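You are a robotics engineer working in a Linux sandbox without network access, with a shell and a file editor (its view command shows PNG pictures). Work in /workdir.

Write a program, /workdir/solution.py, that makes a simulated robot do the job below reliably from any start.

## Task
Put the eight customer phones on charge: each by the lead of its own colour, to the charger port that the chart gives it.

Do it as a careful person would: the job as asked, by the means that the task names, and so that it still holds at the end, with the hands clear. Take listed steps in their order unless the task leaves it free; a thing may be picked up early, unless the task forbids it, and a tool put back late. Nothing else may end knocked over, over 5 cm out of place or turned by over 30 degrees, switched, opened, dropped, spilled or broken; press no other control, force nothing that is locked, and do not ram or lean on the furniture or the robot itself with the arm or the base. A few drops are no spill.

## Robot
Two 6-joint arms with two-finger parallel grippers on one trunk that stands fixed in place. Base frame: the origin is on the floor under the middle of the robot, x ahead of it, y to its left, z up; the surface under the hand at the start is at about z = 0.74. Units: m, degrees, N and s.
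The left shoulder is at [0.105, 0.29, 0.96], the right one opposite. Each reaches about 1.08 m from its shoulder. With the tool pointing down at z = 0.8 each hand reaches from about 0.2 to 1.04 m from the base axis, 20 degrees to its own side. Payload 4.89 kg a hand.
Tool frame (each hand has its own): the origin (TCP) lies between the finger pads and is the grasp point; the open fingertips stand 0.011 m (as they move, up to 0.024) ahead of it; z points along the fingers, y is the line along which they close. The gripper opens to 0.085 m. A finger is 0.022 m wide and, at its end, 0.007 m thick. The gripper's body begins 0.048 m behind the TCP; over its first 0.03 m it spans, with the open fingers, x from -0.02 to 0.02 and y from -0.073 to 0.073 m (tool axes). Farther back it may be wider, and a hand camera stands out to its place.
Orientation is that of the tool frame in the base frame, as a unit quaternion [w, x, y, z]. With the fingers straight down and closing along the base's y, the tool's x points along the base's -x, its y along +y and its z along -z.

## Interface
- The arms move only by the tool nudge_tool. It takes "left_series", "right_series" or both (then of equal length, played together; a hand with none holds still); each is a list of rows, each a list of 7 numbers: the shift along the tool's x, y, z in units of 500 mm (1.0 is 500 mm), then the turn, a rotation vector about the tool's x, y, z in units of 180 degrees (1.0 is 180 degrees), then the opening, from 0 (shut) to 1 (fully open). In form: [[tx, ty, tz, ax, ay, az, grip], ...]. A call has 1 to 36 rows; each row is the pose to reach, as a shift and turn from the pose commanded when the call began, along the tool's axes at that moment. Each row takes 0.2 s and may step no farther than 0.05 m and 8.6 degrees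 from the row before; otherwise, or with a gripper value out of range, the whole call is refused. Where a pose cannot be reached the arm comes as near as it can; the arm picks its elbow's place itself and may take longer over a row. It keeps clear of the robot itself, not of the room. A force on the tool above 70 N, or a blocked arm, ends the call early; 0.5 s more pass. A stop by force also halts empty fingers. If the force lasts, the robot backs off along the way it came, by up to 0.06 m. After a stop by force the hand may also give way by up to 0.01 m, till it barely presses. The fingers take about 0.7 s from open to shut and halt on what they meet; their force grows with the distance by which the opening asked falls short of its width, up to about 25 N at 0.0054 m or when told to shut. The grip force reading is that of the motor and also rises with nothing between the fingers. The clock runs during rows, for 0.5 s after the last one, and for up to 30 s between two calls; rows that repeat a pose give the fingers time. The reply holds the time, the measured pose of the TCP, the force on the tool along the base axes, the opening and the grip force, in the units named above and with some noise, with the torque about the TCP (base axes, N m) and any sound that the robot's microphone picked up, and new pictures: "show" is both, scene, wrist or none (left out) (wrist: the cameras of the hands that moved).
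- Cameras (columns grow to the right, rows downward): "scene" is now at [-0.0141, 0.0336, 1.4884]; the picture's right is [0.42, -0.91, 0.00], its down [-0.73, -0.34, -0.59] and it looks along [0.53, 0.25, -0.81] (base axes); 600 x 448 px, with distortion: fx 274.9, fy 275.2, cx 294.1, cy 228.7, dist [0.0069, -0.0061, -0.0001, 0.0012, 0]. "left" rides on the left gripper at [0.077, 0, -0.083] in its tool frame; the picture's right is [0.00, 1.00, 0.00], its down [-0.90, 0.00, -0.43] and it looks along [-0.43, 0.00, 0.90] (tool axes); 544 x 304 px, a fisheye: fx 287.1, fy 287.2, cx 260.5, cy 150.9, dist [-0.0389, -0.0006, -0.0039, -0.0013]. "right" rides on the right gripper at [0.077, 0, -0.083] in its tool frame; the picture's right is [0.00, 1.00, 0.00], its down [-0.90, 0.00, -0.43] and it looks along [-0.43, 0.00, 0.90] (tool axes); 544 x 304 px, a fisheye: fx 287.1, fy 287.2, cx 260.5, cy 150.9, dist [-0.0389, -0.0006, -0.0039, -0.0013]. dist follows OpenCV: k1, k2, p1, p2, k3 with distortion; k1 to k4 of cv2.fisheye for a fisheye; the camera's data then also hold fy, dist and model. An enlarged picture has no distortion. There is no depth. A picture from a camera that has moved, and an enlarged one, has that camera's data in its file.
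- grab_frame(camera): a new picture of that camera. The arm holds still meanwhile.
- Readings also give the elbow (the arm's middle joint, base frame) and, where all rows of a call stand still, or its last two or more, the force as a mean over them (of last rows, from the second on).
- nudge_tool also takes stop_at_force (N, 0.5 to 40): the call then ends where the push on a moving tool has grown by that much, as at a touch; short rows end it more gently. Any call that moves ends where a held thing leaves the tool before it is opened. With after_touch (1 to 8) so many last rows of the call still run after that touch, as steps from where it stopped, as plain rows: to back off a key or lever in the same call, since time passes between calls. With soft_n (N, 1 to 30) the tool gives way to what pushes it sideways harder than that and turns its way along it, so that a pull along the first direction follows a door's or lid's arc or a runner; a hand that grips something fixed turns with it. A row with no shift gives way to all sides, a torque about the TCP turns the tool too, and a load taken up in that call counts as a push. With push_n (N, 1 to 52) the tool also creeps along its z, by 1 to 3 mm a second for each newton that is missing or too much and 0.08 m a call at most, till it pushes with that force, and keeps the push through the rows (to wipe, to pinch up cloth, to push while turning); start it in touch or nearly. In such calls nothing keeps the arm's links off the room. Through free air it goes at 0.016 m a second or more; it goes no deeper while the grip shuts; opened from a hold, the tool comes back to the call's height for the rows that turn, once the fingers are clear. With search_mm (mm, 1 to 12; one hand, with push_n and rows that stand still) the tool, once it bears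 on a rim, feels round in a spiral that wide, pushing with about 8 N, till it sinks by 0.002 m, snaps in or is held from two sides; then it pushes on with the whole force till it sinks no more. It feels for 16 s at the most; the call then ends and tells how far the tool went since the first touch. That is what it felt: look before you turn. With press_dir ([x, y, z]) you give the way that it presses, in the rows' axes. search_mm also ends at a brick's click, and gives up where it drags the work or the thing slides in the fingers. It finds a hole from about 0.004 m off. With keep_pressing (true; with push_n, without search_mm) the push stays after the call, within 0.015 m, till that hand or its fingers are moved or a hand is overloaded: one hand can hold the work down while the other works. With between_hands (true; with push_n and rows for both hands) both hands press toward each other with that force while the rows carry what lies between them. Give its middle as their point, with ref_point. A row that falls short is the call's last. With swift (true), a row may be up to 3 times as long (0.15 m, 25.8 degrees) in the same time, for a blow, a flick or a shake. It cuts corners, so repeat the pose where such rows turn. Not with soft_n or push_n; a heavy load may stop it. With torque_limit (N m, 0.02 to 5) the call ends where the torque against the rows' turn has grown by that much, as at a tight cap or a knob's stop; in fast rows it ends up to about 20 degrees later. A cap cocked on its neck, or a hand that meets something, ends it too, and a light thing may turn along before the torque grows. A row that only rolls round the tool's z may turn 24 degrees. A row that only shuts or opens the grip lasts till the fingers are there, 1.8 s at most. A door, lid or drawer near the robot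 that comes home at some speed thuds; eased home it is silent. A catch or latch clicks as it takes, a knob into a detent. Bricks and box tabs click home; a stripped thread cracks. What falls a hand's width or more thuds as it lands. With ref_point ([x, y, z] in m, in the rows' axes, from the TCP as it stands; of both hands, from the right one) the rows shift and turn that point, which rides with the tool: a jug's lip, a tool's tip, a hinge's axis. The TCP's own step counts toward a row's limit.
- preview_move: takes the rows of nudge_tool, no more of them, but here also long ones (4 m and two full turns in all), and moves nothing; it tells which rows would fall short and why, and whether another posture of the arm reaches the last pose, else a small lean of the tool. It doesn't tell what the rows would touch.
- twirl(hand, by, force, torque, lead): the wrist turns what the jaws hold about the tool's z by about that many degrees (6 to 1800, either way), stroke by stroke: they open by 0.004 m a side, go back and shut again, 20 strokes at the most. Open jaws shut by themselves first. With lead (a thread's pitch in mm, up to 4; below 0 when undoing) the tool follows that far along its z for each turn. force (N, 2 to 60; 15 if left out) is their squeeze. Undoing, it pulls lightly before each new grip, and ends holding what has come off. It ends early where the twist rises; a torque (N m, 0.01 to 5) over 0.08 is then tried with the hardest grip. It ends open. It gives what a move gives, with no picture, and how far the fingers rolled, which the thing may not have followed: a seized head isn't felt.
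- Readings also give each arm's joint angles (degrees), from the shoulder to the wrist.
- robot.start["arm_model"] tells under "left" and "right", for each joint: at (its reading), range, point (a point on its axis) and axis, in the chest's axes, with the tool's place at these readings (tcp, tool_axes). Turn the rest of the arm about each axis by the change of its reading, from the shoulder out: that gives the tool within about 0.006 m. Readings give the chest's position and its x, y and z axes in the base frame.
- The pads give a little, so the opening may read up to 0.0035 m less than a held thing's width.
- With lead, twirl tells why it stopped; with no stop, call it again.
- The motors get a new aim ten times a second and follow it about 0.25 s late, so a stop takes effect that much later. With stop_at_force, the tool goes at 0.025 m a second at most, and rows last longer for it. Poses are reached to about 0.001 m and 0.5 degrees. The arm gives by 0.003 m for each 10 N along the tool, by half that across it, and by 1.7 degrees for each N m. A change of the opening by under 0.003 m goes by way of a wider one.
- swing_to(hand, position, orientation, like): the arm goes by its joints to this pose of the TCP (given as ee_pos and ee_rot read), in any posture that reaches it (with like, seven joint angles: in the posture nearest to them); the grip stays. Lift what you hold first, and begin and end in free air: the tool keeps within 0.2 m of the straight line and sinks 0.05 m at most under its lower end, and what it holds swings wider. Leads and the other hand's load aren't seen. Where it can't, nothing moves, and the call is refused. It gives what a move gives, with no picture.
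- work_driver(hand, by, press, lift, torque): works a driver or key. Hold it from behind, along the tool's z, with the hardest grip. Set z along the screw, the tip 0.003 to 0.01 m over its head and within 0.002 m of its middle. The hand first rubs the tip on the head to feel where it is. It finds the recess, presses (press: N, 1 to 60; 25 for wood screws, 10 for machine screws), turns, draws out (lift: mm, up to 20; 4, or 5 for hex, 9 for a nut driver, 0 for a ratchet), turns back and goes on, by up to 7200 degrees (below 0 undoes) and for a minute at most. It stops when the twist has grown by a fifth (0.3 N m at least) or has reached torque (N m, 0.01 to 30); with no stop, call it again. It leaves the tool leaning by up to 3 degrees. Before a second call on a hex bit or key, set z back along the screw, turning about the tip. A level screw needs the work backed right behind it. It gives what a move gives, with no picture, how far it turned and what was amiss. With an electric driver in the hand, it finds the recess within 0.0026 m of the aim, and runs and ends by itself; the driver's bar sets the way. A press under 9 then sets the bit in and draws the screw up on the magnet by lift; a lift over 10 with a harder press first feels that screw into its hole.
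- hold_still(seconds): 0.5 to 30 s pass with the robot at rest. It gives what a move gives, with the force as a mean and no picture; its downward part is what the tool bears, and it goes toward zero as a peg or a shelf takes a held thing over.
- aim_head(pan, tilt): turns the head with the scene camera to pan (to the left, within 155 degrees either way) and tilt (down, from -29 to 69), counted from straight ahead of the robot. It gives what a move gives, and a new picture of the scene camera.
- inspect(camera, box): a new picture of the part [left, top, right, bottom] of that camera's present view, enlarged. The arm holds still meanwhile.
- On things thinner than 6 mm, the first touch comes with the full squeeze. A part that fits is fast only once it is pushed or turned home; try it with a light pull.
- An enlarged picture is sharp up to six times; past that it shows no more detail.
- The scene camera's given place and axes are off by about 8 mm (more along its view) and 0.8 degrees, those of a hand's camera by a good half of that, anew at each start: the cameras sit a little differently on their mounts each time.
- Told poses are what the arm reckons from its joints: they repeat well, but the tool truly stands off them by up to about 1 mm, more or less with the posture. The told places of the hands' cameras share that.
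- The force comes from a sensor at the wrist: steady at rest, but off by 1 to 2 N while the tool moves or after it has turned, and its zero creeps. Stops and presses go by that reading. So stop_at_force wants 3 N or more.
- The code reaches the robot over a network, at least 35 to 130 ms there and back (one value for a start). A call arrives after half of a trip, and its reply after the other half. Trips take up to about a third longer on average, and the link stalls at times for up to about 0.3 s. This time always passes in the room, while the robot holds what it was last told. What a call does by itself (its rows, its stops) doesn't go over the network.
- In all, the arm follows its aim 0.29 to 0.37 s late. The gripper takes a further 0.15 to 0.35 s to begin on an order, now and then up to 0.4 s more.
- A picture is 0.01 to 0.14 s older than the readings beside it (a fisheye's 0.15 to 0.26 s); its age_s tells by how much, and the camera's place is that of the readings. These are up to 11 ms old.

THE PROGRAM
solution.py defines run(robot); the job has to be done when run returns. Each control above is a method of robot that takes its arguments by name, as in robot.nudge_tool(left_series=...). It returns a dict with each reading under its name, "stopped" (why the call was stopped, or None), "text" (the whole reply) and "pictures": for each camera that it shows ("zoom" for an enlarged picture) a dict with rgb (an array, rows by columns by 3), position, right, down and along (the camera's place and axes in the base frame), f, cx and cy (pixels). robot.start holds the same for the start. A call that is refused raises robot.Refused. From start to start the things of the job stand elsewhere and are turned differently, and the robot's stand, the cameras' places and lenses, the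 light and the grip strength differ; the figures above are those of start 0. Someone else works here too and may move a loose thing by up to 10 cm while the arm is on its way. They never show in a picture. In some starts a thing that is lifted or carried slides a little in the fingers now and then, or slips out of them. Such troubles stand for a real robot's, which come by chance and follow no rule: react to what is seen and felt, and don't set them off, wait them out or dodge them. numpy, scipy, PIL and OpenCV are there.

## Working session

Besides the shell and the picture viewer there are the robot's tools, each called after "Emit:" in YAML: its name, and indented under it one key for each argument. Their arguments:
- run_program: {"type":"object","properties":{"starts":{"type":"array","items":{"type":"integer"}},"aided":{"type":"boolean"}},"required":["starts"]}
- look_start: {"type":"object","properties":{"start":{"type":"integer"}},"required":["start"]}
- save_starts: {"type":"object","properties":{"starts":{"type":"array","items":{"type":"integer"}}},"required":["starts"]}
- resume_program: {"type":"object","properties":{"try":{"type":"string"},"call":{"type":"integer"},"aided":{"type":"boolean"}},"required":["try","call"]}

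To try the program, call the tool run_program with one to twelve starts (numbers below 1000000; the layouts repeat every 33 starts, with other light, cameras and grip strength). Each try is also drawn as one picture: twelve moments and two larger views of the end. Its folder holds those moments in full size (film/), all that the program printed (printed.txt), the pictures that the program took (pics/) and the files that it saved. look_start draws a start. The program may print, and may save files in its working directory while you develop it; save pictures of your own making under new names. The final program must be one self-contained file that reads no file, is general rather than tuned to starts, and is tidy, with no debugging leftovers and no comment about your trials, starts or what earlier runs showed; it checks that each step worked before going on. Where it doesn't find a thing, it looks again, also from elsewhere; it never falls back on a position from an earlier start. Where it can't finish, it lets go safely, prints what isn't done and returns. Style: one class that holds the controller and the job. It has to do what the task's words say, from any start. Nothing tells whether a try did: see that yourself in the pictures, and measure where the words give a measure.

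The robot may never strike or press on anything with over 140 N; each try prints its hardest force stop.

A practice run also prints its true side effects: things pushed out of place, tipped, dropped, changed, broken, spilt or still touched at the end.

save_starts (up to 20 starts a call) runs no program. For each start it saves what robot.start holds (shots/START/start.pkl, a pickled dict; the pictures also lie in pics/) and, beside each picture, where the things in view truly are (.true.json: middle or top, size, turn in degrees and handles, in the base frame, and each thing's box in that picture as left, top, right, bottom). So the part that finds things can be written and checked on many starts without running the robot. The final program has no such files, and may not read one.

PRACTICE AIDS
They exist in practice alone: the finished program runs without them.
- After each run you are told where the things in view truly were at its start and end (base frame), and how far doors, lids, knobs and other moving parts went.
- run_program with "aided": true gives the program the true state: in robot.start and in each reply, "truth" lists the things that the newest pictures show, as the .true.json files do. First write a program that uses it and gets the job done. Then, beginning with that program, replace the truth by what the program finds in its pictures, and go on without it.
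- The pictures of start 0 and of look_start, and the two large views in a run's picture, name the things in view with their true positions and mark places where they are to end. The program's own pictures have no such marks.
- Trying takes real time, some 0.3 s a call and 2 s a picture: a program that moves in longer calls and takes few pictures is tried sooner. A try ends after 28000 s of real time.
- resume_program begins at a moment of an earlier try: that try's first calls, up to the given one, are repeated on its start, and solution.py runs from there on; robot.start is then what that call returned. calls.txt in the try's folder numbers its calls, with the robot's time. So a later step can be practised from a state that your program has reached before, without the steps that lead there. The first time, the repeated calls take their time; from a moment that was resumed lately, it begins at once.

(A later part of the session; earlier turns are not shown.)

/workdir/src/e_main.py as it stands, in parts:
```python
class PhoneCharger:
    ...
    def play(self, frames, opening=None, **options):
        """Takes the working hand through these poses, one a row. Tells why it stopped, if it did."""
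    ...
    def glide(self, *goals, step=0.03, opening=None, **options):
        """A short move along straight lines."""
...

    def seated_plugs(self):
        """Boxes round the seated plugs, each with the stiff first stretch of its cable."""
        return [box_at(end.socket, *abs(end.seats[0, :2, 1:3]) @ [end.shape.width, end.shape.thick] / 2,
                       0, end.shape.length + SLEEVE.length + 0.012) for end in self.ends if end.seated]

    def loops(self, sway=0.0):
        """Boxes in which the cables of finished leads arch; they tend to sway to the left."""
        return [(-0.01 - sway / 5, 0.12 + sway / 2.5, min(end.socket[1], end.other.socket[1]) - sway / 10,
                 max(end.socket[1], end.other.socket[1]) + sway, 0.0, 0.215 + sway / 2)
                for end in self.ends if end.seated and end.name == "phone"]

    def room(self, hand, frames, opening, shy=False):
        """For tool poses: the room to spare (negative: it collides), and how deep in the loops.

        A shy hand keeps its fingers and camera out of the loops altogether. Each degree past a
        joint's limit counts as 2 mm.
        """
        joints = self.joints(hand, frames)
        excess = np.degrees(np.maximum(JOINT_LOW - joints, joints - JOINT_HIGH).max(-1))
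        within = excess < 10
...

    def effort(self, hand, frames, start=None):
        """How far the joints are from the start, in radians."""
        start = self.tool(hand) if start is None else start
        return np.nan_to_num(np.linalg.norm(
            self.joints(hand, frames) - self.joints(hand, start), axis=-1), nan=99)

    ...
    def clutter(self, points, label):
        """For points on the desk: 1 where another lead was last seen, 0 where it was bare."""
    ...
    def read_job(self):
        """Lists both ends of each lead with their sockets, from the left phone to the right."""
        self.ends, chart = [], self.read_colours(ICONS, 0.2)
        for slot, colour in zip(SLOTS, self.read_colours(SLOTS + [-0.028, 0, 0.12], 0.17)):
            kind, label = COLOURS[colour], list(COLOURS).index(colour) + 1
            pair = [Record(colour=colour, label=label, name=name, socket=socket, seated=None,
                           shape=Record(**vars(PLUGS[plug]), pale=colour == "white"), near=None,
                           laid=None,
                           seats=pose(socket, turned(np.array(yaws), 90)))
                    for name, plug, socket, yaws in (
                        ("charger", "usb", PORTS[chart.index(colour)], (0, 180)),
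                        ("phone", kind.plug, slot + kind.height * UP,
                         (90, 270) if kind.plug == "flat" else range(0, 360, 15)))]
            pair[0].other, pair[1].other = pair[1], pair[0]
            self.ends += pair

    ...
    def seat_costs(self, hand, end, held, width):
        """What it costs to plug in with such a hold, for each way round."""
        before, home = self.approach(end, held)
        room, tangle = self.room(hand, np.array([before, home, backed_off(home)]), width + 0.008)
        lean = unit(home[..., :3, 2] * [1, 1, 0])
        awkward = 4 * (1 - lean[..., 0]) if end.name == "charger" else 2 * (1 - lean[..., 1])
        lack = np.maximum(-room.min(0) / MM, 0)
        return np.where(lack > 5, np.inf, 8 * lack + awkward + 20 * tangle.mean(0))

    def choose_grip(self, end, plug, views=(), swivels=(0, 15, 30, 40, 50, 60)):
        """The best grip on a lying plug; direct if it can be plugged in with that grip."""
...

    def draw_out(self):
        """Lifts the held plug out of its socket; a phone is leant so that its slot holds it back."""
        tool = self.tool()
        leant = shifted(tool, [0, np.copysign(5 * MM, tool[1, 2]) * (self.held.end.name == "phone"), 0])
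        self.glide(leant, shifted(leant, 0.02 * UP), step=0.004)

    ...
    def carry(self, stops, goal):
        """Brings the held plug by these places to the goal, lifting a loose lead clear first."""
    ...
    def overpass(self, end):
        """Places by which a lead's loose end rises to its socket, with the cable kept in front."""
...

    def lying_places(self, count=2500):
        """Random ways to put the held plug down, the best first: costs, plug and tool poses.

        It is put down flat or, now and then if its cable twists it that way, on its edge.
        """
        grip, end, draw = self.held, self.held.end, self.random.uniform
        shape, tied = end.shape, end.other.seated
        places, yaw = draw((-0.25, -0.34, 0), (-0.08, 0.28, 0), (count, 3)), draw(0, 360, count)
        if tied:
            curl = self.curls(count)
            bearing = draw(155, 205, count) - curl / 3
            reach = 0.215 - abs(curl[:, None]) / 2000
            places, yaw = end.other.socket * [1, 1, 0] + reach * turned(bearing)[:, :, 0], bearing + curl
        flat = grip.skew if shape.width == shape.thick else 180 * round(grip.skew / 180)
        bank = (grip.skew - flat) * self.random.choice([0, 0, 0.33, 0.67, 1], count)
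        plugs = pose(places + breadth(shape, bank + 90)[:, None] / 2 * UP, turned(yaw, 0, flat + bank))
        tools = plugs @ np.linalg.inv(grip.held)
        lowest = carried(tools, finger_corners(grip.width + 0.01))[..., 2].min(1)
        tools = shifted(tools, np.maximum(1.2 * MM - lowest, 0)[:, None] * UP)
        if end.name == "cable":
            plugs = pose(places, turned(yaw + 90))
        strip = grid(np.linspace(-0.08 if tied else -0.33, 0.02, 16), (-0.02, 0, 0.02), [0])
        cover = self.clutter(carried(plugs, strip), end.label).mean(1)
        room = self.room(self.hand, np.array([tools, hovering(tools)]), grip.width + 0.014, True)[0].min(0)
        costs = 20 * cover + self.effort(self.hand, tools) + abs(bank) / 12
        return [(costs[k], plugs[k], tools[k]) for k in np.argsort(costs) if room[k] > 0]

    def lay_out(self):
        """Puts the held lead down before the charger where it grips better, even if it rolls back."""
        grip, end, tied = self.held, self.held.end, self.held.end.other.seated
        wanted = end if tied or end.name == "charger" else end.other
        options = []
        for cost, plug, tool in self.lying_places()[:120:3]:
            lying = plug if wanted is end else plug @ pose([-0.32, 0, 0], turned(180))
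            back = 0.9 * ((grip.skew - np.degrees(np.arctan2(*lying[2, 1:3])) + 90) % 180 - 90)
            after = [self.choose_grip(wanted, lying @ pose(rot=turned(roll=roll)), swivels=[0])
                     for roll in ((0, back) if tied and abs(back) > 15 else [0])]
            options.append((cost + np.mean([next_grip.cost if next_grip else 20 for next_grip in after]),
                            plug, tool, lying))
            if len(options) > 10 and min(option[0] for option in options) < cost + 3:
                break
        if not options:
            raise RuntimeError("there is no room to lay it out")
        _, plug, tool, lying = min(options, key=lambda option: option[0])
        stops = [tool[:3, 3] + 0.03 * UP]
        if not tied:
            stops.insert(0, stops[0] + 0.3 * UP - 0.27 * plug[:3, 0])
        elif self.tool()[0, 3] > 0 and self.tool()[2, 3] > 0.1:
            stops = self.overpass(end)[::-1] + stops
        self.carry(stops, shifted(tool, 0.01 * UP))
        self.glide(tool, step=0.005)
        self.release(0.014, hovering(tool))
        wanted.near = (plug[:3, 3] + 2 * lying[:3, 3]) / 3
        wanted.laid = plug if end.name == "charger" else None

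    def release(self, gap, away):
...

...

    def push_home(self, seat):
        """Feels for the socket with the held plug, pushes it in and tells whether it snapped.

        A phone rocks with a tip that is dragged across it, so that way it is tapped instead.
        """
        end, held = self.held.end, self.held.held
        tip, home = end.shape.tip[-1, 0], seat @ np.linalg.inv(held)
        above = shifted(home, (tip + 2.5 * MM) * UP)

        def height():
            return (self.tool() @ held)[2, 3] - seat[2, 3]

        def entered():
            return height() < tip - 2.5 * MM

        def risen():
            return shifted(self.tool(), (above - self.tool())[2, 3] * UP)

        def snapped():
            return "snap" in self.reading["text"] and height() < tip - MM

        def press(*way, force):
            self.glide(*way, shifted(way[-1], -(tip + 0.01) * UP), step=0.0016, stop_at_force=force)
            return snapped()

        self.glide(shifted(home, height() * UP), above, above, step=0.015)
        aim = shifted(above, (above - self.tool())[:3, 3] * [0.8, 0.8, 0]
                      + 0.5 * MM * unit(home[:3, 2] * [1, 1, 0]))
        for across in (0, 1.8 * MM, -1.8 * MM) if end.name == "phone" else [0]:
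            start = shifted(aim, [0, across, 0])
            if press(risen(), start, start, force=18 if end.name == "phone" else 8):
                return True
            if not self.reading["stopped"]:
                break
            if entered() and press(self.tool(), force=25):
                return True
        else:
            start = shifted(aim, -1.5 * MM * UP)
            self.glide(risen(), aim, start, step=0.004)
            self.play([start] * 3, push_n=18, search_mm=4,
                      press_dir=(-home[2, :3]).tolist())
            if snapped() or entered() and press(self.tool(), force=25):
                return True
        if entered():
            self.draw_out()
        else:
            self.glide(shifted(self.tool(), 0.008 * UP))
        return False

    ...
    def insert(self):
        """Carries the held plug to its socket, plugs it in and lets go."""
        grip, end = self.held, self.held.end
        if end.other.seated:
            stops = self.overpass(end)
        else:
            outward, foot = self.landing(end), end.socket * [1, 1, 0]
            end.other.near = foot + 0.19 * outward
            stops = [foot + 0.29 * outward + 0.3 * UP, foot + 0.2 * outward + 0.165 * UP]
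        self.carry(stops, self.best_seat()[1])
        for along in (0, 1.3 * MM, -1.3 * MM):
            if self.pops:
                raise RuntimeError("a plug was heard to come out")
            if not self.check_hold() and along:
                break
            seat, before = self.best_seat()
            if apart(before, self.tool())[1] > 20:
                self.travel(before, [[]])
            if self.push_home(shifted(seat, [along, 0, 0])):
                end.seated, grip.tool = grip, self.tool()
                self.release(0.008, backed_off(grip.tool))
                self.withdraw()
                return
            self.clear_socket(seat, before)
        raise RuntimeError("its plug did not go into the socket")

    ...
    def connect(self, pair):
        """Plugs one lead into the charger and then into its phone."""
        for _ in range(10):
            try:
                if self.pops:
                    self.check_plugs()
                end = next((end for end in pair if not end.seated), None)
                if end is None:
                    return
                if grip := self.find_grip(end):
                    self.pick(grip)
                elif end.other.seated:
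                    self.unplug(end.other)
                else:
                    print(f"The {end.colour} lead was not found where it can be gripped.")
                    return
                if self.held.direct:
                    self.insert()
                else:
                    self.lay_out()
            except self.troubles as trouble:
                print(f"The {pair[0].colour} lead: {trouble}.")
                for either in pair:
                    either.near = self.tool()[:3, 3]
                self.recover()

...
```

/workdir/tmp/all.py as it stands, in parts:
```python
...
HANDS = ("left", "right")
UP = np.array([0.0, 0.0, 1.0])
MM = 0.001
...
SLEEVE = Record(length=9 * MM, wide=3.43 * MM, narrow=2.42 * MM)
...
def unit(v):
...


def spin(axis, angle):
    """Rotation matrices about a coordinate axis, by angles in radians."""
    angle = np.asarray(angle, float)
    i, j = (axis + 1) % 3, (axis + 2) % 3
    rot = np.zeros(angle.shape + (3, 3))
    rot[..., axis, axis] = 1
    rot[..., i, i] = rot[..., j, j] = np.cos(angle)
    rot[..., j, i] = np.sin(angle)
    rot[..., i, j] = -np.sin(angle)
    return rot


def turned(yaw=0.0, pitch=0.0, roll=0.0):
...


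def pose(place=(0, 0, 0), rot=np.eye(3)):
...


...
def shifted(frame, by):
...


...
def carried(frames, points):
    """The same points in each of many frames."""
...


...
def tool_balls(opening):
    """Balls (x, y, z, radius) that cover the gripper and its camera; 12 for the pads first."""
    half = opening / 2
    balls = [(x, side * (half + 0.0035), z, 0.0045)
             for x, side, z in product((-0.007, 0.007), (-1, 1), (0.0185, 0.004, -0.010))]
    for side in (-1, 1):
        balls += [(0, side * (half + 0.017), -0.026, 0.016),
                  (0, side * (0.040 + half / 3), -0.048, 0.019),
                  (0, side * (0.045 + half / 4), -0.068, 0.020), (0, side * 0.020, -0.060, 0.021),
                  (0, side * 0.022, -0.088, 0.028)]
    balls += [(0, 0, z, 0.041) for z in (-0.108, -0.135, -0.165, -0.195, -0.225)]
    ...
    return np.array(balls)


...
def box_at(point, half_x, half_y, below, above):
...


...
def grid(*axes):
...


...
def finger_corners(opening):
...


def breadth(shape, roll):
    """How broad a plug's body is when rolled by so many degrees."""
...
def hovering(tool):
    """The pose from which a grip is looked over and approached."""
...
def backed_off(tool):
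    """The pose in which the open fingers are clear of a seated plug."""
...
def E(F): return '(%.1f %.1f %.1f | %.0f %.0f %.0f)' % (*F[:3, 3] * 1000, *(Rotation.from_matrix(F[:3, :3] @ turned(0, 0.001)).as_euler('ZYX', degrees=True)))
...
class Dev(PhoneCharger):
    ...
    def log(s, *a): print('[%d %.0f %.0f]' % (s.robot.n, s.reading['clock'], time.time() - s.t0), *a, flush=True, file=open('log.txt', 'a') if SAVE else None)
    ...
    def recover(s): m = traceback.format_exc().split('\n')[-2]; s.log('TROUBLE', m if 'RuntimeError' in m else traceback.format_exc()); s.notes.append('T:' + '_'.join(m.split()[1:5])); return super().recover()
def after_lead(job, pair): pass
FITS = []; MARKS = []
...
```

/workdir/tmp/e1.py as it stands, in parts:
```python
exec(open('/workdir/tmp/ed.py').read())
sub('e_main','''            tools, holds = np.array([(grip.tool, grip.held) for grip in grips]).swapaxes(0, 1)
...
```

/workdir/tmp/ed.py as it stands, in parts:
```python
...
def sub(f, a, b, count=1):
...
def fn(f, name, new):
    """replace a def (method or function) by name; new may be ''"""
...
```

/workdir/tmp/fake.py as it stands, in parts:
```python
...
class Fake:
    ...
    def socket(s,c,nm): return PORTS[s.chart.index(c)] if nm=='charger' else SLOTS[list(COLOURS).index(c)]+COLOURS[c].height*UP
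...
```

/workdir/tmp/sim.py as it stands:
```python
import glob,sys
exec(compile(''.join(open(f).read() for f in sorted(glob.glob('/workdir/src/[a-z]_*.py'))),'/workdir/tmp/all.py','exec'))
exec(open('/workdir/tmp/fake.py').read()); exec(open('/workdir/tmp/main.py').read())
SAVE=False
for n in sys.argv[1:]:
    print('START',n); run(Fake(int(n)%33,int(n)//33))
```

```bash
cd /workdir; cat > tmp/e2.py <<'E'
exec(open('/workdir/tmp/ed.py').read())
sub('a_geom','(0.0185, 0.004, -0.010))]','np.linspace(0.0185, -0.01, 5))]')
sub('a_geom','its camera; 12 for the pads first','its camera; 20 for the pads first')
s=open('/workdir/src/e_main.py').read()
a,b=s.index('    def room('),s.index('    def effort(')
s=s[:a]+s[a:b].replace('12:','20:').replace(':12',':20')+s[b:]
open('/workdir/src/e_main.py','w').write(s)
fn('e_main','seated_plugs','''    def seated_plugs(self):
        """Boxes round the seated plugs and round the stiff first stretches of their cables."""
        boxes = []
        for end in (end for end in self.ends if end.seated):
            shape, stiff = end.shape, SLEEVE.length + (0.005 if end.name == "phone" else 0.012)
            halves = abs(end.seats[0, :2, 1:3]) @ [shape.width, shape.thick] / 2
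            boxes += [box_at(end.socket, *halves, 0, shape.length),
                      box_at(end.socket, SLEEVE.narrow, SLEEVE.narrow, 0, shape.length + stiff)]
        return boxes
''')
fn('e_main','draw_out','''    def over_socket(self):
        """The tool's pose, moved up or down till the held plug's tip just clears the socket."""
        end, tool = self.held.end, self.tool()
        height = end.socket[2] + end.shape.tip[-1, 0] + 1.5 * MM
        return shifted(tool, (height - (tool @ self.held.held)[2, 3]) * UP)

    def draw_out(self):
        """Lifts the held plug out of its socket. A phone is leant so that its slot holds it back."""
        over = self.over_socket()
        if self.held.end.name == "phone":
            for start, way in ((self.tool(), LEFT), (over, -LEFT)):
                self.glide(start, shifted(start, 0.008 * way), step=0.0016, stop_at_force=5)
                leant = shifted(self.tool(), 1.5 * MM * way)
                self.glide(leant, shifted(leant, 0.013 * UP), step=0.003)
        self.glide(shifted(over, 0.012 * UP), step=0.004)
''')
sub('a_geom','UP = np.array([0.0, 0.0, 1.0])','AHEAD, LEFT, UP = np.eye(3)')
fn('e_main','push_home','''    def push_home(self, seat):
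        """Feels for the socket with the held plug, pushes it in and tells whether it snapped.

        A phone rocks with a tip that is dragged across it, so that way it is tapped first.
        """
        end, held = self.held.end, self.held.held
        tip, home = end.shape.tip[-1, 0], seat @ np.linalg.inv(held)
        above = shifted(home, (tip + 2.5 * MM) * UP)

        def depth():
            return tip + seat[2, 3] - (self.tool() @ held)[2, 3]

        def snapped():
            return "snap" in self.reading["text"] and depth() > MM

        def press(*way, force):
            self.glide(*way, shifted(way[-1], -(tip + 0.01) * UP), step=0.0016, stop_at_force=force)
            return snapped()

        def press_on():
            return depth() > (1 if end.name == "phone" else 2.5) * MM and press(self.tool(), force=27)

        self.glide(shifted(home, (tip - depth()) * UP), above, above, step=0.015)
        aim = shifted(above, (above - self.tool())[:3, 3] * [0.8, 0.8, 0]
                      + 0.5 * MM * unit(home[:3, 2] * [1, 1, 0]))
        for across in (0, 1.8 * MM, -1.8 * MM) if end.name == "phone" else [0]:
            start = shifted(aim, across * LEFT)
            if press(self.over_socket(), start, start, force=18 if end.name == "phone" else 8):
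                return True
            if not self.reading["stopped"]:
                break
            if press_on():
                return True
        else:
            start = shifted(aim, -1.5 * MM * UP)
            self.glide(self.over_socket(), aim, start, step=0.004)
            self.play([start] * 3, push_n=18, search_mm=4, press_dir=(-home[2, :3]).tolist())
            if snapped() or press_on():
                return True
        self.draw_out()
        return False
''')
fn('e_main','lying_places','''    def lying_places(self, count=2500):
        """Random ways to put the held plug down, the best first: costs, plug and tool poses.

        A plug that its cable rolls the awkward way lies flatter if the cable curves to the right.
        """
        grip, end, draw = self.held, self.held.end, self.random.uniform
        shape, tied = end.shape, end.other.seated
        flat = grip.skew if shape.width == shape.thick else 180 * round(grip.skew / 180)
        places, yaw = draw((-0.25, -0.34, 0), (-0.08, 0.28, 0), (count, 3)), draw(0, 360, count)
        costs = np.zeros(count)
        if tied:
            bearing, curl = draw(125, 240, count), draw(-25, 15) - 55 * (20 < grip.skew - flat < 68)
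            places = end.other.socket * [1, 1, 0] + (0.215 - abs(curl) / 2500) * turned(bearing)[:, :, 0]
            yaw = bearing + curl
            costs += 3 * (abs(bearing[:, None] - end.bearings) < 12).sum(1)
        bank = (grip.skew - flat) * self.random.choice([0, 0, 0.33, 0.67, 1], count)
        plugs = pose(places + breadth(shape, bank + 90)[:, None] / 2 * UP, turned(yaw, 0, flat + bank))
        tools = plugs @ np.linalg.inv(grip.held)
        lowest = carried(tools, finger_corners(grip.width + 0.01))[..., 2].min(1)
        tools = shifted(tools, np.maximum(1.2 * MM - lowest, 0)[:, None] * UP)
        if end.name == "cable":
            plugs = pose(places, turned(yaw + 90))
        strip = grid(np.linspace(-0.08 if tied else -0.33, 0.02, 16), (-0.02, 0, 0.02), [0])
        cover = self.clutter(carried(plugs, strip), end.label).mean(1)
        room = self.room(self.hand, np.array([tools, hovering(tools)]), grip.width + 0.014, True)[0].min(0)
        costs += 20 * cover + self.effort(self.hand, tools) + abs(bank) / 12
        return [(costs[k], plugs[k], tools[k]) for k in np.argsort(costs) if room[k] > 0]

    def outcomes(self, plug):
        """Where the plug that is wanted next may come to rest, if the held one is put down so.

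        A lead that is plugged in at its other end keeps its new bearing, but springs back in shape.
        """
        grip, end = self.held, self.held.end
        if not end.other.seated:
            return [plug if end.name == "charger" else plug @ pose([-0.32, 0, 0], turned(180))]
        foot, old = end.other.socket * [1, 1, 0], grip.tool @ grip.held
        bearing = bearing_of(plug[:3, 3] - foot)
        return [*(pose(foot, turned(bearing)) @ pose([0.185, 0, 5 * MM], turned([-25, 15], 0, grip.skew))),
                pose(foot, turned(bearing - bearing_of(old[:3, 3] - foot))) @ shifted(old, -foot)]
''')
fn('e_main','lay_out','''    def lay_out(self):
        """Puts the held lead down before the charger, where it can be gripped better."""
        grip, end, tied = self.held, self.held.end, self.held.end.other.seated
        wanted = end if tied or end.name == "charger" else end.other
        if tied and not grip.direct:
            end.bearings.append(bearing_of((grip.tool @ grip.held)[:3, 3] - end.other.socket))
        options = []
        for cost, plug, tool in self.lying_places()[::15 if tied else 3][:40]:
            after = [self.choose_grip(wanted, lying, swivels=[0]) for lying in self.outcomes(plug)]
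            options.append((cost + np.mean([next_grip.cost if next_grip else 20 for next_grip in after]),
                            plug, tool))
            if len(options) > 10 and min(option[0] for option in options) < cost + 2.5:
                break
        if not options:
            raise RuntimeError("there is no room to lay it out")
        _, plug, tool = min(options, key=lambda option: option[0])
        near, stops = (plug + 2 * self.outcomes(plug)[0])[:3, 3] / 3, [tool[:3, 3] + 0.03 * UP]
        if not tied:
            stops.insert(0, stops[0] + 0.3 * UP - 0.27 * plug[:3, 0])
        elif self.tool()[0, 3] > 0 and self.tool()[2, 3] > 0.1:
            stops = self.overpass(end)[::-1] + stops
        self.carry(stops, shifted(tool, 0.01 * UP))
        self.glide(tool, step=0.005)
        self.release(0.014, hovering(tool))
        wanted.near, wanted.laid = near, plug if end.name == "charger" else None
''')
sub('e_main','laid=None,\n','laid=None, bearings=[],\n')
sub('a_geom','def spin(axis','''def bearing_of(v):
    return np.degrees(np.arctan2(v[1], v[0])) % 360


def spin(axis''')
sub('e_main','        for _ in range(10):\n            try:\n                if self.pops','        for _ in range(14):\n            try:\n                if self.pops')
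sub('e_main','backed_off(home)]), width + 0.008)','backed_off(home)]), width + 0.006)')
sub('e_main','self.release(0.008, backed_off(grip.tool))','self.release(0.007, backed_off(grip.tool))')
sub('z_dev',"def after_lead(job, pair): pass","    def release(s, *a): s.held.end.name == 'phone' and not s.held.end.seated and s.log('RELEASE', E(s.tool() @ s.held.held)); return super().release(*a)\ndef after_lead(job, pair): pass")
E
python tmp/e2.py; sed -n '/def room/,/def effort/p' src/e_main.py | grep -n "20"; time python tmp/sim.py 8 > tmp/o.txt; tail -3 tmp/o.txt | cut -c1-250
```

```text
17:        moving = np.concatenate([tool[:, 20:], arm[:, :18]], 1)
18:        radii = np.append(balls[20:, 3] + 2 * MM, arm_radii[:18] + 0.01)
21:        others = into(station, np.vstack([others, out_of(rest, balls[20:, :3])]))
27:            (box_distance(tool[:, :20], boxes[1:]) - balls[:20, 3]).min(1),
28:            tool[:, :20, 2].min(1), (box_distance(moving, boxes) - radii).min(1),
30:            ball_distance(moving, radii + 0.02, others, np.append(other_radii, balls[20:, 3])),
All eight phones are on charge.
[423 684 60] final scene v119
[423 684 60] END seated 16 pics 119 real 60 lay:reph lay:grph lay:orph lay:piph |684|
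real	1m0.319s
user	0m58.986s
sys	0m1.581s
```

```bash
cd /workdir && cat mk.sh && cat tmp/main.py && wc src/*.py && ls
```

```text
cd /workdir; cat src/[a-z]_*.py > tmp/all.py; cat tmp/all.py "$@" > solution.py; python -m py_compile solution.py; rm -rf __pycache__
LIMIT = 1500
def after_lead(job, pair):
    if job.robot.n > getattr(job, 'shot', 0): v = job.look(np.array([0.02, 0.0, 0.1]), 0.3, 'scene'); job.log('scene v%d' % v.n); job.shot = job.robot.n
def main(job):
    try: job.run()
    except TimeoutError: job.log('TIMEOUT'); job.notes.append('TIMEOUT')
    v = job.look(np.array((0.05, 0, 0.1)), 0.2, 'scene'); job.log('final scene v%d' % v.n); job.notes.append('|%.0f|' % job.reading['clock'])
  252  1712 11584 src/a_geom.py
  170   920  8058 src/b_vis.py
  287  2172 16481 src/c_plug.py
   97   639  4496 src/d_grip.py
  927  5439 49195 src/e_main.py
   77   694  5714 src/z_dev.py
 1810 11576 95528 total
mk.sh
pics
runs
shots
solution.py
src
start0
tmp
```

```bash
cd /workdir && sed -n 1,520p src/e_main.py
```

```text
class PhoneCharger:
    """The robot's controller and the job. Poses are in the station's frame unless named told."""

    def __init__(self, robot):
        self.robot, self.reading = robot, robot.start
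        self.lenses = dict(robot.start["pictures"])
        self.random = np.random.default_rng(0)
        self.table = colour_table()
        self.aim = {hand: self.told(hand) for hand in HANDS}
        self.opening = dict.fromkeys(HANDS, FULL_OPENING)
        self.mount = {camera: np.eye(4) for camera in (*HANDS, "scene")}
        self.station = dict(self.mount)
        self.hand, self.calibrated, self.held = "left", [], None
        self.ends, self.surveys, self.pops = [], [], 0
        self.troubles = RuntimeError, ValueError, cv2.error, robot.Refused

    # ------------------------------------------------------------ moving

    def call(self, control, **arguments):
        """Uses a control of the robot, and listens for plugs that come out."""
        reply = getattr(self.robot, control)(**arguments)
        self.pops += "pop" in re.findall(r"\w+", reply["text"])
        return reply

    def told(self, hand):
        w, x, y, z = self.reading[hand + "_ee_rot"]
        return pose(self.reading[hand + "_ee_pos"], Rotation.from_quat([x, y, z, w]).as_matrix())

    def tool(self, hand=None):
        hand = hand or self.hand
        return np.linalg.inv(self.station[hand]) @ self.told(hand)

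    def joints(self, hand, frames):
        return inverse(hand, self.station[hand] @ frames)

    def width(self):
        return self.reading[self.hand + "_gripper_width"]

    def force(self):
        return np.array(self.reading[self.hand + "_wrist_force"])

    def play(self, frames, opening=None, **options):
        """Takes the working hand through these poses, one a row. Tells why it stopped, if it did."""
        hand = self.hand
        if opening is not None:
            self.opening[hand] = opening
        frames = self.station[hand] @ np.array(frames)
        for part in np.array_split(frames, -(-len(frames) // 36)):
            steps = np.linalg.inv(self.aim[hand]) @ part
            rows = np.c_[steps[:, :3, 3] / 0.5,
                         Rotation.from_matrix(steps[:, :3, :3]).as_rotvec() / np.pi,
                         np.full(len(part), self.opening[hand] / FULL_OPENING)]
            self.reading = self.call("nudge_tool", **{hand + "_series": rows.tolist()}, **options)
            told = self.told(hand)
            distance, angle = apart(part[-1], told)
            followed = distance < 0.8 * MM and angle < 0.6 or "stop_at_force" in options
            self.aim[hand] = part[-1] if followed and not self.reading["stopped"] else told
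            if self.reading["stopped"]:
                return self.reading["stopped"]
        return None

    def glide(self, *goals, step=0.03, opening=None, **options):
        """A short move along straight lines."""
        frames = [np.linalg.inv(self.station[self.hand]) @ self.aim[self.hand]]
        for goal in goals:
            distance, angle = apart(frames[-1], goal)
            count = int(np.ceil(max(distance / step, angle / 6, 1)))
            share, start = np.arange(1, count + 1)[:, None] / count, frames[-1]
            turn = Rotation.from_matrix(start[:3, :3].T @ goal[:3, :3]).as_rotvec()
            frames += list(start @ twist(share * np.append(into(start, goal[:3, 3]), turn)))
        return self.play(frames[1:], opening, **options)

    def set_fingers(self, opening):
        self.play([np.linalg.inv(self.station[self.hand]) @ self.aim[self.hand]], opening)

    def phones(self):
        kinds = [COLOURS[end.colour] for end in self.ends if end.name == "phone"]
        return [box_at(slot, kind.half, 0.006, 0, kind.height)
                for slot, kind in zip(SLOTS, kinds or [COLOURS["blue"]] * 8)]

    def seated_plugs(self):
        """Boxes round the seated plugs and round the stiff first stretches of their cables."""
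        boxes = []
        for end in (end for end in self.ends if end.seated):
            shape, stiff = end.shape, SLEEVE.length + (0.005 if end.name == "phone" else 0.012)
            halves = abs(end.seats[0, :2, 1:3]) @ [shape.width, shape.thick] / 2
            boxes += [box_at(end.socket, *halves, 0, shape.length),
                      box_at(end.socket, SLEEVE.narrow, SLEEVE.narrow, 0, shape.length + stiff)]
        return boxes

    def loops(self, sway=0.0):
        """Boxes in which the cables of finished leads arch; they tend to sway to the left."""
        return [(-0.01 - sway / 5, 0.12 + sway / 2.5, min(end.socket[1], end.other.socket[1]) - sway / 10,
                 max(end.socket[1], end.other.socket[1]) + sway, 0.0, 0.215 + sway / 2)
                for end in self.ends if end.seated and end.name == "phone"]

    def room(self, hand, frames, opening, shy=False):
        """For tool poses: the room to spare (negative: it collides), and how deep in the loops.

        A shy hand keeps its fingers and camera out of the loops altogether. Each degree past a
        joint's limit counts as 2 mm.
        """
        joints = self.joints(hand, frames)
        excess = np.degrees(np.maximum(JOINT_LOW - joints, joints - JOINT_HIGH).max(-1))
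        within = excess < 10
        room, tangle = np.full(within.shape, -1.0), np.zeros(within.shape)
        if not within.any():
            return room, tangle
        station, balls, other = self.station[hand], tool_balls(opening), HANDS[hand == "left"]
        tool = carried(frames[within], balls[:, :3])
        arm, arm_radii = arm_balls(hand, joints[within])
        arm = into(station, arm)
        moving = np.concatenate([tool[:, 20:], arm[:, :18]], 1)
        radii = np.append(balls[20:, 3] + 2 * MM, arm_radii[:18] + 0.01)
        rest = self.told(other) if hand == self.hand else pose(PARKED[other], FINGERS_DOWN)
        others, other_radii = arm_balls(other, inverse(other, rest))
        others = into(station, np.vstack([others, out_of(rest, balls[20:, :3])]))
        boxes = [DESK, *WALLS, *FURNITURE, *self.phones(), *self.seated_plugs()]
        hooks = balls[:, 2] > -0.12
        room[within] = np.min([
            (box_distance(tool[:, hooks], shy * self.loops()) - balls[hooks, 3]).min(1),
            np.where(excess[within] > 0, -2 * MM * excess[within], 1),
            (box_distance(tool[:, :20], boxes[1:]) - balls[:20, 3]).min(1),
            tool[:, :20, 2].min(1), (box_distance(moving, boxes) - radii).min(1),
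            (box_distance(out_of(station, moving), TRUNK) - radii).min(1),
            ball_distance(moving, radii + 0.02, others, np.append(other_radii, balls[20:, 3])),
            ball_distance(moving[:, :-10], radii[:-10], arm[:, 18:], arm_radii[18:]),
            ball_distance(tool, balls[:, 3] + 0.01, arm[:, 8:15], arm_radii[8:15])], 0)
        tangle[within] = np.maximum(balls[:, 3] - box_distance(tool, self.loops(0.05)), 0).max(1)
        return room, tangle

    def effort(self, hand, frames, start=None):
        """How far the joints are from the start, in radians."""
        start = self.tool(hand) if start is None else start
        return np.nan_to_num(np.linalg.norm(
            self.joints(hand, frames) - self.joints(hand, start), axis=-1), nan=99)

    def leg(self, start, goal):
        """Poses along a straight line, turning as they would if the joints ran evenly."""
        ends = self.joints(self.hand, np.array([start, goal]))
        count = int(max(apart(start, goal)[0] / 0.011, np.linalg.norm(ends[1] - ends[0]) / 0.03)) + 2
        turns = self.station[self.hand][:3, :3].T @ forward(
            self.hand, np.linspace(*ends, count))[:, :3, :3]
        return pose(np.linspace(start[:3, 3], goal[:3, 3], count), turns)[1:]

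    def route(self, start, stops, goal, opening):
        """The cost and poses of a free way by these places; the tool leans there as it must."""
        hand, places = self.hand, [start[:3, 3]]
        for stop in (*stops, goal[:3, 3]):
            pieces = int(np.linalg.norm(stop - places[-1]) / 0.15) + 1 if stops else 1
            places += list(np.linspace(places[-1], stop, pieces + 1)[1:])
        direct = self.leg(start, goal)[:, :3, :3]
        bearing, lean = grid(range(0, 360, 45), (20, 40, 65)).T
        leans = np.vstack([[np.eye(3)], turned(bearing, lean) @ turned(-bearing)])
        turns = (leans[:, None] @ direct[np.linspace(0, len(direct) - 1, 6).astype(int)])
        layers = [start[None], *(pose(p, turns.reshape(-1, 3, 3)) for p in places[1:-1]), goal[None]]
        joints = [np.nan_to_num(self.joints(hand, layer)) for layer in layers]
        tolls = []
        for k in range(1, len(layers)):
            room, tangle = self.room(hand, layers[k], opening)
            barred = (room < 0) & (k < len(layers) - 1)
            tolls.append(np.where(barred, np.inf, 150 * np.maximum(0.03 - room, 0) + 100 * tangle)
                         + ((joints[k - 1][:, None] - joints[k]) ** 2).sum(-1)
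                         / (np.linalg.norm(places[k] - places[k - 1]) + 0.1))
        least = np.full(len(tolls), -MM)
        least[-1] += np.clip(self.room(hand, goal[None], opening)[0][0], -3 * MM, 0)
        least[0] = min(least[0], self.room(hand, start[None], opening)[0][0] - MM)
        for _ in range(8):
            total, before = np.zeros(1), []
            for toll in tolls:
                before.append((total[:, None] + toll).argmin(0))
                total = (total[:, None] + toll).min(0)
            if np.isinf(total[0]):
                break
            picks = [0]
            for links in reversed(before):
                picks.insert(0, links[picks[0]])
            legs = [self.leg(layers[k][picks[k]], layers[k + 1][picks[k + 1]])
                    for k in range(len(tolls))]
            rooms = [self.room(hand, leg, opening) for leg in legs]
            blocked = [k for k, (room, _) in enumerate(rooms) if room.min() < least[k]]
            if not blocked:
                room, tangle = np.hstack(rooms)
                return len(room) + 300 * (np.maximum(0.012 - room, 0) + tangle).sum(), legs
            for k in blocked:
                near = [np.linalg.norm(joints[j] - joints[j][picks[j]], axis=1) < 0.45
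                        for j in (k, k + 1)]
                tolls[k][np.ix_(*near)] = np.inf
        return np.inf, None

    def travel(self, goal, ways=None, opening=None, step=0.047):
        """Moves the working hand by the best of the given ways, or else over what is in its way."""
        start = self.tool()
        if ways is None:
            ways = [[]] + [[np.append(frame[:2, 3], height) for frame in (start, goal)
                            if frame[2, 3] < height] for height in (0.12, 0.3, 0.42)]
            ways.append([(start[:3, 3] + goal[:3, 3]) / 2])
        wide = opening or self.width()
        cost, legs = np.inf, None
        for stops in ways:
            if cost > 1.5 * len(self.leg(start, goal)) + 15:
                cost, legs = min((cost, legs), self.route(start, stops, goal, wide), key=lambda r: r[0])
        if legs is None:
            raise RuntimeError("no free way for the arm")
        rows, last = [start], start
        for leg in legs:
            for frame in leg:
                distance, angle = apart(rows[-1], frame)
                if distance > step or angle > 7.8:
                    rows.append(last)
                last = frame
            rows.append(last)
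        stopped = self.play([*rows[1:], goal], opening)
        if stopped or apart(self.tool(), goal)[0] > 0.012:
            raise RuntimeError(f"the arm did not arrive ({stopped or 'it fell short'})")

    def park(self):
        rest = np.linalg.inv(self.station[self.hand]) @ pose(PARKED[self.hand], FINGERS_DOWN)
        if apart(self.tool(), rest)[0] > 0.02:
            self.travel(rest)

    def use(self, hand):
        """Makes this the working hand, with the other one parked."""
        if hand != self.hand:
            self.park()
            self.hand = hand

    # ------------------------------------------------------------ looking

    def look(self, point, radius, camera=None):
        """An enlarged picture of the surroundings of a point."""
        camera = camera or self.hand
        lens, station = self.lenses[camera], self.station[camera]
        eye = view_of(lens).told
        if camera in HANDS:
            eye = self.told(camera) @ pose(HAND_CAMERA, HAND_CAMERA_AXES)
        ray = into(eye @ self.mount[camera], out_of(station, point))
        size = np.array(lens["rgb"].shape[1::-1])
        half = int(np.clip(lens["f"] * np.arctan(radius / np.linalg.norm(ray)), 45, size[1] / 2))
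        corner = np.clip(lens_pixel(lens, ray), half, size - half).astype(int) - half
        reply = self.call("inspect", camera=camera, box=np.append(corner, corner + 2 * half).tolist())
        view = view_of(reply["pictures"]["zoom"])
        view.frame = np.linalg.inv(station) @ view.told @ self.mount[camera]
        return view

    def look_at_desk(self, point, radius):
        """A picture in which the leads' colours are labelled."""
        view = self.look(point, radius)
        solids = [box_corners(box) for box in FURNITURE + self.phones() + self.seated_plugs()]
        solids += [out_of(self.tool(), grid([-0.012, 0.012], [side * self.width() / 2, side * (
            self.width() / 2 + 0.009)], [-0.04, finger_reach(self.width())])) for side in (-1, 1)]
        view.hidden = hidden_pixels(view, solids) | beyond_desk(view)
        view.colours = label_colours(view, self.table)
        view.labels = view.colours * ~view.hidden
        return view

    def viewpoint(self, hand, point, sights, distance, field, then=None):
        """The cost and tool pose of the handiest view of a point along one of these lines."""
        count = 4000
        yaw, bearing = self.random.uniform(-180, 180, (2, count))
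        rots = (turned(bearing, 65 * self.random.random(count)) @ turned(yaw) @ FINGERS_DOWN)
        for k, near in enumerate((self.tool(hand), self.tool(hand) if then is None else then)):
            rots[k::6] = near[:3, :3] @ Rotation.from_rotvec(
                self.random.normal(0, 0.12, rots[k::6, 0].shape)).as_matrix()
        sights = sights[self.random.integers(len(sights), size=count)]
        rays = (sights[:, None] @ rots)[:, 0]
        seen = (abs(rays[:, 0] + 0.3) < field[0]) & (abs(rays[:, 1]) < field[1]) & (rays[:, 2] > 0)
        frames = pose(point - distance * sights - rots @ HAND_CAMERA, rots)[seen]
        room, tangle = self.room(hand, frames, FULL_OPENING, shy=True)
        cost = self.effort(hand, frames) + 40 * tangle + np.where(room < 0.008, np.inf, 0)
        if then is not None:
            cost += 1.2 * self.effort(hand, frames, then)
        return cost.min(), frames[cost.argmin()]

    def sights(self, least, most, bearing=(-180, 180)):
        """Random lines of sight that slant from the vertical by so many degrees."""
        return turned(self.random.uniform(*bearing, 200), -self.random.uniform(least, most, 200)) @ -UP

    def survey(self, spot, radius=0.17):
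        """Pictures a part of the desk from above and remembers it."""
        options = []
        for hand, slant in product(self.calibrated, (8, 20, 35)):
            cost, frame = self.viewpoint(hand, spot, self.sights(0, slant), 0.4, (0.05, 0.2))
            options.append((cost + slant / 8 + 8 * (hand != self.hand), hand, frame))
        cost, hand, frame = min(options, key=lambda option: option[0])
        if np.isinf(cost):
            return None
        self.use(hand)
        self.travel(frame, opening=FULL_OPENING)
        view = self.look_at_desk(spot, radius)
        view.spot = spot
        self.surveys = [view] + [old for old in self.surveys if np.linalg.norm(old.spot - spot) > 0.04]
        return view

    def clutter(self, points, label):
        """For points on the desk: 1 where another lead was last seen, 0 where it was bare."""
        clutter, unseen = np.full(points.shape[:-1], 0.15), np.ones(points.shape[:-1], bool)
        loose = [end.label for end in self.ends if not end.seated and end.label != label]
        for view in self.surveys:
            pixels = project(view, points * [1, 1, 0])
            shown = unseen & (sample((~view.hidden).astype(np.float32), pixels) > 0.5)
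            taken = cv2.morphologyEx(np.isin(view.labels, loose).astype(np.float32),
                                     cv2.MORPH_OPEN, np.ones((2, 2)))
            clutter[shown] = sample(cv2.dilate(taken, np.ones((19, 19))), pixels)[shown]
            unseen &= ~shown
        clutter[box_distance(points, FURNITURE + WALLS) < 0.005] = 2.0
        return clutter + np.maximum(DESK[0] + 0.05 - points[..., 0], 0) / 0.01

    def find_station(self):
        """Places the station roughly with the head's camera, turning the head if need be."""
        for head in (None, (20, 48), (0, 45), (35, 50)):
            if head:
                self.aim_head(*head)
            station, likeness = find_station(view_of(self.lenses["scene"]))
            if likeness > 0.72:
                self.station = dict.fromkeys(self.station, station)
                return
        raise RuntimeError("the charging station is not in sight")

    def aim_head(self, pan, tilt):
        self.reading = self.call("aim_head", pan=float(pan), tilt=float(tilt))
        self.lenses["scene"] = self.reading["pictures"]["scene"]

    def calibrate(self):
        """Fixes the station and the camera's mount for the working hand, by the charger's lamps."""
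        hand, sightings = self.hand, []
        side = 1 if hand == "left" else -1
        wide = [(0, 0.36, 0.17, (0, 15), (-180, 180)), (0, 0.42, 0.2, (10, 30), (-60, 60))]
        close = [(0.06, 0.16, 0.05, (48, 58), (-15, 15)), (0.05, 0.19, 0.06, (35, 45), (50, 75)),
                 (0.06, 0.21, 0.06, (0, 15), (-180, 180)), (0.02, 0.19, 0.06, (30, 45), (-70, -30))]
        for k, (along, distance, radius, slant, bearing) in enumerate(2 * wide + 2 * close):
            if (k < 4) == bool(sightings):
                continue
            point = LAMPS.mean(0) + [0, side * along, 0]
            cost, frame = self.viewpoint(hand, point, self.sights(*slant, bearing), distance,
                                         (0.06, 0.2))
            if np.isinf(cost):
                continue
            self.travel(frame, opening=FULL_OPENING)
            view, station = self.look(point, radius), self.station[hand]
            view.frame = station @ view.frame
            pixels = find_lamps(view, station[2, 3] + LAMPS[0, 2])
            if not sightings:
                station = match_lamp_row(view, pixels, station)
            if station is None or len(match_lamps(view, pixels, station)[0]) < 2:
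                continue
            sightings.append((view, *match_lamps(view, pixels, station)))
            self.station[hand], self.mount[hand], miss = adjust(sightings, station)
            if len(sightings) > 4 and miss < 0.3:
                self.calibrated.append(hand)
                for camera in self.station.keys() - self.calibrated:
                    self.station[camera] = self.station[hand]
                return
        raise RuntimeError("the charger's lamps were not made out")

    def read_colours(self, points, radius):
        """The colours of the chart's icons or of the phones, seen from the head."""
        for turn in (0, 12, -12):
            ray = out_of(self.station["scene"], points.mean(0)) - self.lenses["scene"]["position"]
            if turn or unit(ray) @ self.lenses["scene"]["along"] < 0.9:
                self.aim_head(np.degrees(np.arctan2(ray[1], ray[0])) + turn,
                              np.degrees(np.arcsin(-unit(ray)[2])))
            names, mismatch = name_colours(self.look(points.mean(0), radius, "scene"), points, 0.025)
            if mismatch < 0.45:
                return names
        raise RuntimeError("the colours of the chart or the phones were not made out")

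    def read_job(self):
        """Lists both ends of each lead with their sockets, from the left phone to the right."""
        self.ends, chart = [], self.read_colours(ICONS, 0.2)
        for slot, colour in zip(SLOTS, self.read_colours(SLOTS + [-0.028, 0, 0.12], 0.17)):
            kind, label = COLOURS[colour], list(COLOURS).index(colour) + 1
            pair = [Record(colour=colour, label=label, name=name, socket=socket, seated=None,
                           shape=Record(**vars(PLUGS[plug]), pale=colour == "white"), near=None,
                           laid=None, bearings=[],
                           seats=pose(socket, turned(np.array(yaws), 90)))
                    for name, plug, socket, yaws in (
                        ("charger", "usb", PORTS[chart.index(colour)], (0, 180)),
                        ("phone", kind.plug, slot + kind.height * UP,
                         (90, 270) if kind.plug == "flat" else range(0, 360, 15)))]
            pair[0].other, pair[1].other = pair[1], pair[0]
            self.ends += pair

    def sightings_of(self, end, views):
        """The two likeliest poses of this plug or, if that is loose too, of the lead's other one."""
        found = []
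        for view in views:
            spotted = {e.name: [] if e.seated else spot_plugs(view, e.label, e.shape, self.random)
                       for e in (end, end.other)}
            for which in (end, end.other):
                for likeness, plug in spotted[which.name]:
                    doubtful = any(
                        rival > likeness + (0.08 if which.name == "phone" else -0.08)
                        and apart(plug, other)[0] < 0.012 for rival, other in spotted[which.other.name])
                    if likeness > 0.72:
                        found.append((likeness - 0.3 * doubtful - 0.15 * (which is not end), which, plug))
        return [sighting[1:] for sighting in sorted(found, key=lambda sighting: -sighting[0])[:2]]

    def search(self, end):
        """Yields new pictures of where the lead may lie; with the places it covers, if it is central."""
        near, old = end.near, [view.spot for view in self.surveys]
        trace = max((trace_lead(view, end.label) for view in self.surveys), key=len, default=[])
        if near is None and len(trace):
            near = trace.mean(0)
        likely = end.socket * [1, 2, 0] if near is None else near * [1, 1, 0]
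        spots = sorted(SEARCH_SPOTS, key=lambda spot: np.linalg.norm(spot - likely) + 0.3 * any(
            near is None and np.allclose(spot, seen) for seen in old))
        for spot in spots if near is None else [likely, *spots]:
            if end.other.seated and np.linalg.norm((spot - end.other.socket)[:2]) > 0.3:
                continue
            for _ in range(2):
                view = self.survey(spot)
                if view is None:
                    break
                trace = [] if end.other.seated else trace_lead(view, end.label)
                middle = np.mean(trace, 0) * [1, 1, 0] if len(trace) else spot
                central, spot = np.linalg.norm(middle - spot) < 0.05, middle
                yield view, trace if central else []
                if central:
                    break

    # ------------------------------------------------------------ taking plugs up

    def approach(self, end, held):
        """For each way round: the tool's pose over the socket and with the plug home."""
        home = end.seats @ np.linalg.inv(held)[..., None, :, :]
        back, height = (0.012, 0.19 - end.socket[2]) if end.name == "phone" else (0.025, 0.03)
        return shifted(home, back * unit(home[..., :3, 2] * [-1, -1, 0]) + height * UP), home

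    def seat_costs(self, hand, end, held, width):
        """What it costs to plug in with such a hold, for each way round."""
        before, home = self.approach(end, held)
        room, tangle = self.room(hand, np.array([before, home, backed_off(home)]), width + 0.006)
        lean = unit(home[..., :3, 2] * [1, 1, 0])
        awkward = 4 * (1 - lean[..., 0]) if end.name == "charger" else 2 * (1 - lean[..., 1])
        lack = np.maximum(-room.min(0) / MM, 0)
        return np.where(lack > 5, np.inf, 8 * lack + awkward + 20 * tangle.mean(0))

    def choose_grip(self, end, plug, views=(), swivels=(0, 15, 30, 40, 50, 60)):
        """The best grip on a lying plug; direct if it can be plugged in with that grip."""
        best = None
        for swivel in sorted({*swivels, *(-swivel for swivel in swivels)}, key=abs):
            if best and best.cost < 8 + abs(swivel) / 10:
                break
            grips = grips_of(end.shape, plug, swivel)
            tools, holds = np.array([(grip.tool, squeezed(end.shape, grip.held))
                                     for grip in grips]).swapaxes(0, 1)
            width = max(grip.width for grip in grips)
            for hand in self.calibrated:
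                room, tangle = self.room(hand, np.array([tools, hovering(tools)]), width + 0.014, True)
                plugging = np.full(len(grips), np.inf)
                if not swivel and (end.name == "charger" or end.other.seated):
                    plugging = self.seat_costs(hand, end, holds, width).min(1)
                costs = (np.minimum(plugging, 7) + 0.5 * self.effort(hand, tools)
                         + 30 * tangle.max(0) + 2.5 * (hand != self.hand) + tightness(room.min(0)))
                for grip, cost, direct in zip(grips, costs, plugging < 7):
                    cost += (grip.flaw + abs(grip.slope - (40 if direct else 85)) / 25
                             + 1.5 * (direct and grip.side < 0))
                    if cost < (best.cost if best else np.inf):
                        crowd, gap = finger_gap(views, grip)
                        if not best or cost + 40 * crowd < best.cost:
                            best = Record(**vars(grip), cost=cost + 40 * crowd, crowd=crowd, end=end,
                                          opening=grip.width + 2 * gap, hand=hand, direct=direct)
        return best

    def line_up(self, end, plug):
        """Measures a plug from close by and ends hovering at it. Gives the grip, or None."""
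        views, grip = [], self.choose_grip(end, plug)
        for _ in range(4):
            if grip is None:
                return None
            if grip.hand != self.hand:
                views = []
            self.use(grip.hand)
            hover, middle = hovering(grip.tool), out_of(plug, [-end.shape.length / 2, 0, 0])
            if not views:
                across = np.cross(middle - out_of(hover, HAND_CAMERA), plug[:3, 0])
                sights = self.sights(5, 42)
                sights = sights[np.argsort(-abs(sights @ across))]
                for count, distance in ((60, 0.2), (100, 0.28)):
                    cost, frame = self.viewpoint(self.hand, middle, sights[:count], distance,
                                                 (0.17, 0.55), hover)
                    if np.isfinite(cost):
                        self.travel(frame, opening=grip.width + 0.024)
                        views.append(self.look_at_desk(middle, 0.04))
                        break
            self.travel(hover, opening=grip.width + 0.014)
            views.append(self.look_at_desk(middle, grip.width / 2 + 0.026))
            plug, share = measure_plug(views[-3:], end.label, end.shape, plug, self.random)
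            if share < 0.55 or share < 0.8 and not end.other.seated and share < measure_plug(
                    views[-3:], end.label, end.other.shape, plug, self.random)[1]:
                return None
            grip = self.choose_grip(end, plug, views[-3:])
            if grip and grip.hand == self.hand:
                distance, angle = apart(hovering(grip.tool), hover)
                if distance < 0.02 and angle < 20:
                    return grip if grip.crowd < 0.12 else None
        return None

    def line_up_on_cable(self, end, view, trace):
        """Hovers at a free stretch of the lead's cable. Gives the grip, or None."""
        cable = Record(name="cable", colour=end.colour, label=end.label, shape=CABLE, other=end)
        grips = [self.choose_grip(cable, stretch, [view])
                 for stretch in straight_stretches(trace, self.random)[:15]]
        grip = min((grip for grip in grips if grip and grip.crowd < 0.05),
                   key=lambda grip: grip.cost - 200 * grip.opening, default=None)
        if grip:
            self.use(grip.hand)
            self.travel(hovering(grip.tool), opening=grip.opening)
        return grip

    def find_grip(self, end):
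        """Hovers at the plug, or else at the lead's other plug or its cable. None if it can't."""
        earlier = self.sightings_of(end, self.surveys) if end.near is None else []
        if end.laid is not None:
            earlier, end.laid = [(end, end.laid)], None
        for which, plug in earlier:
            if grip := self.line_up(which, plug):
                return grip
        tried = []
```

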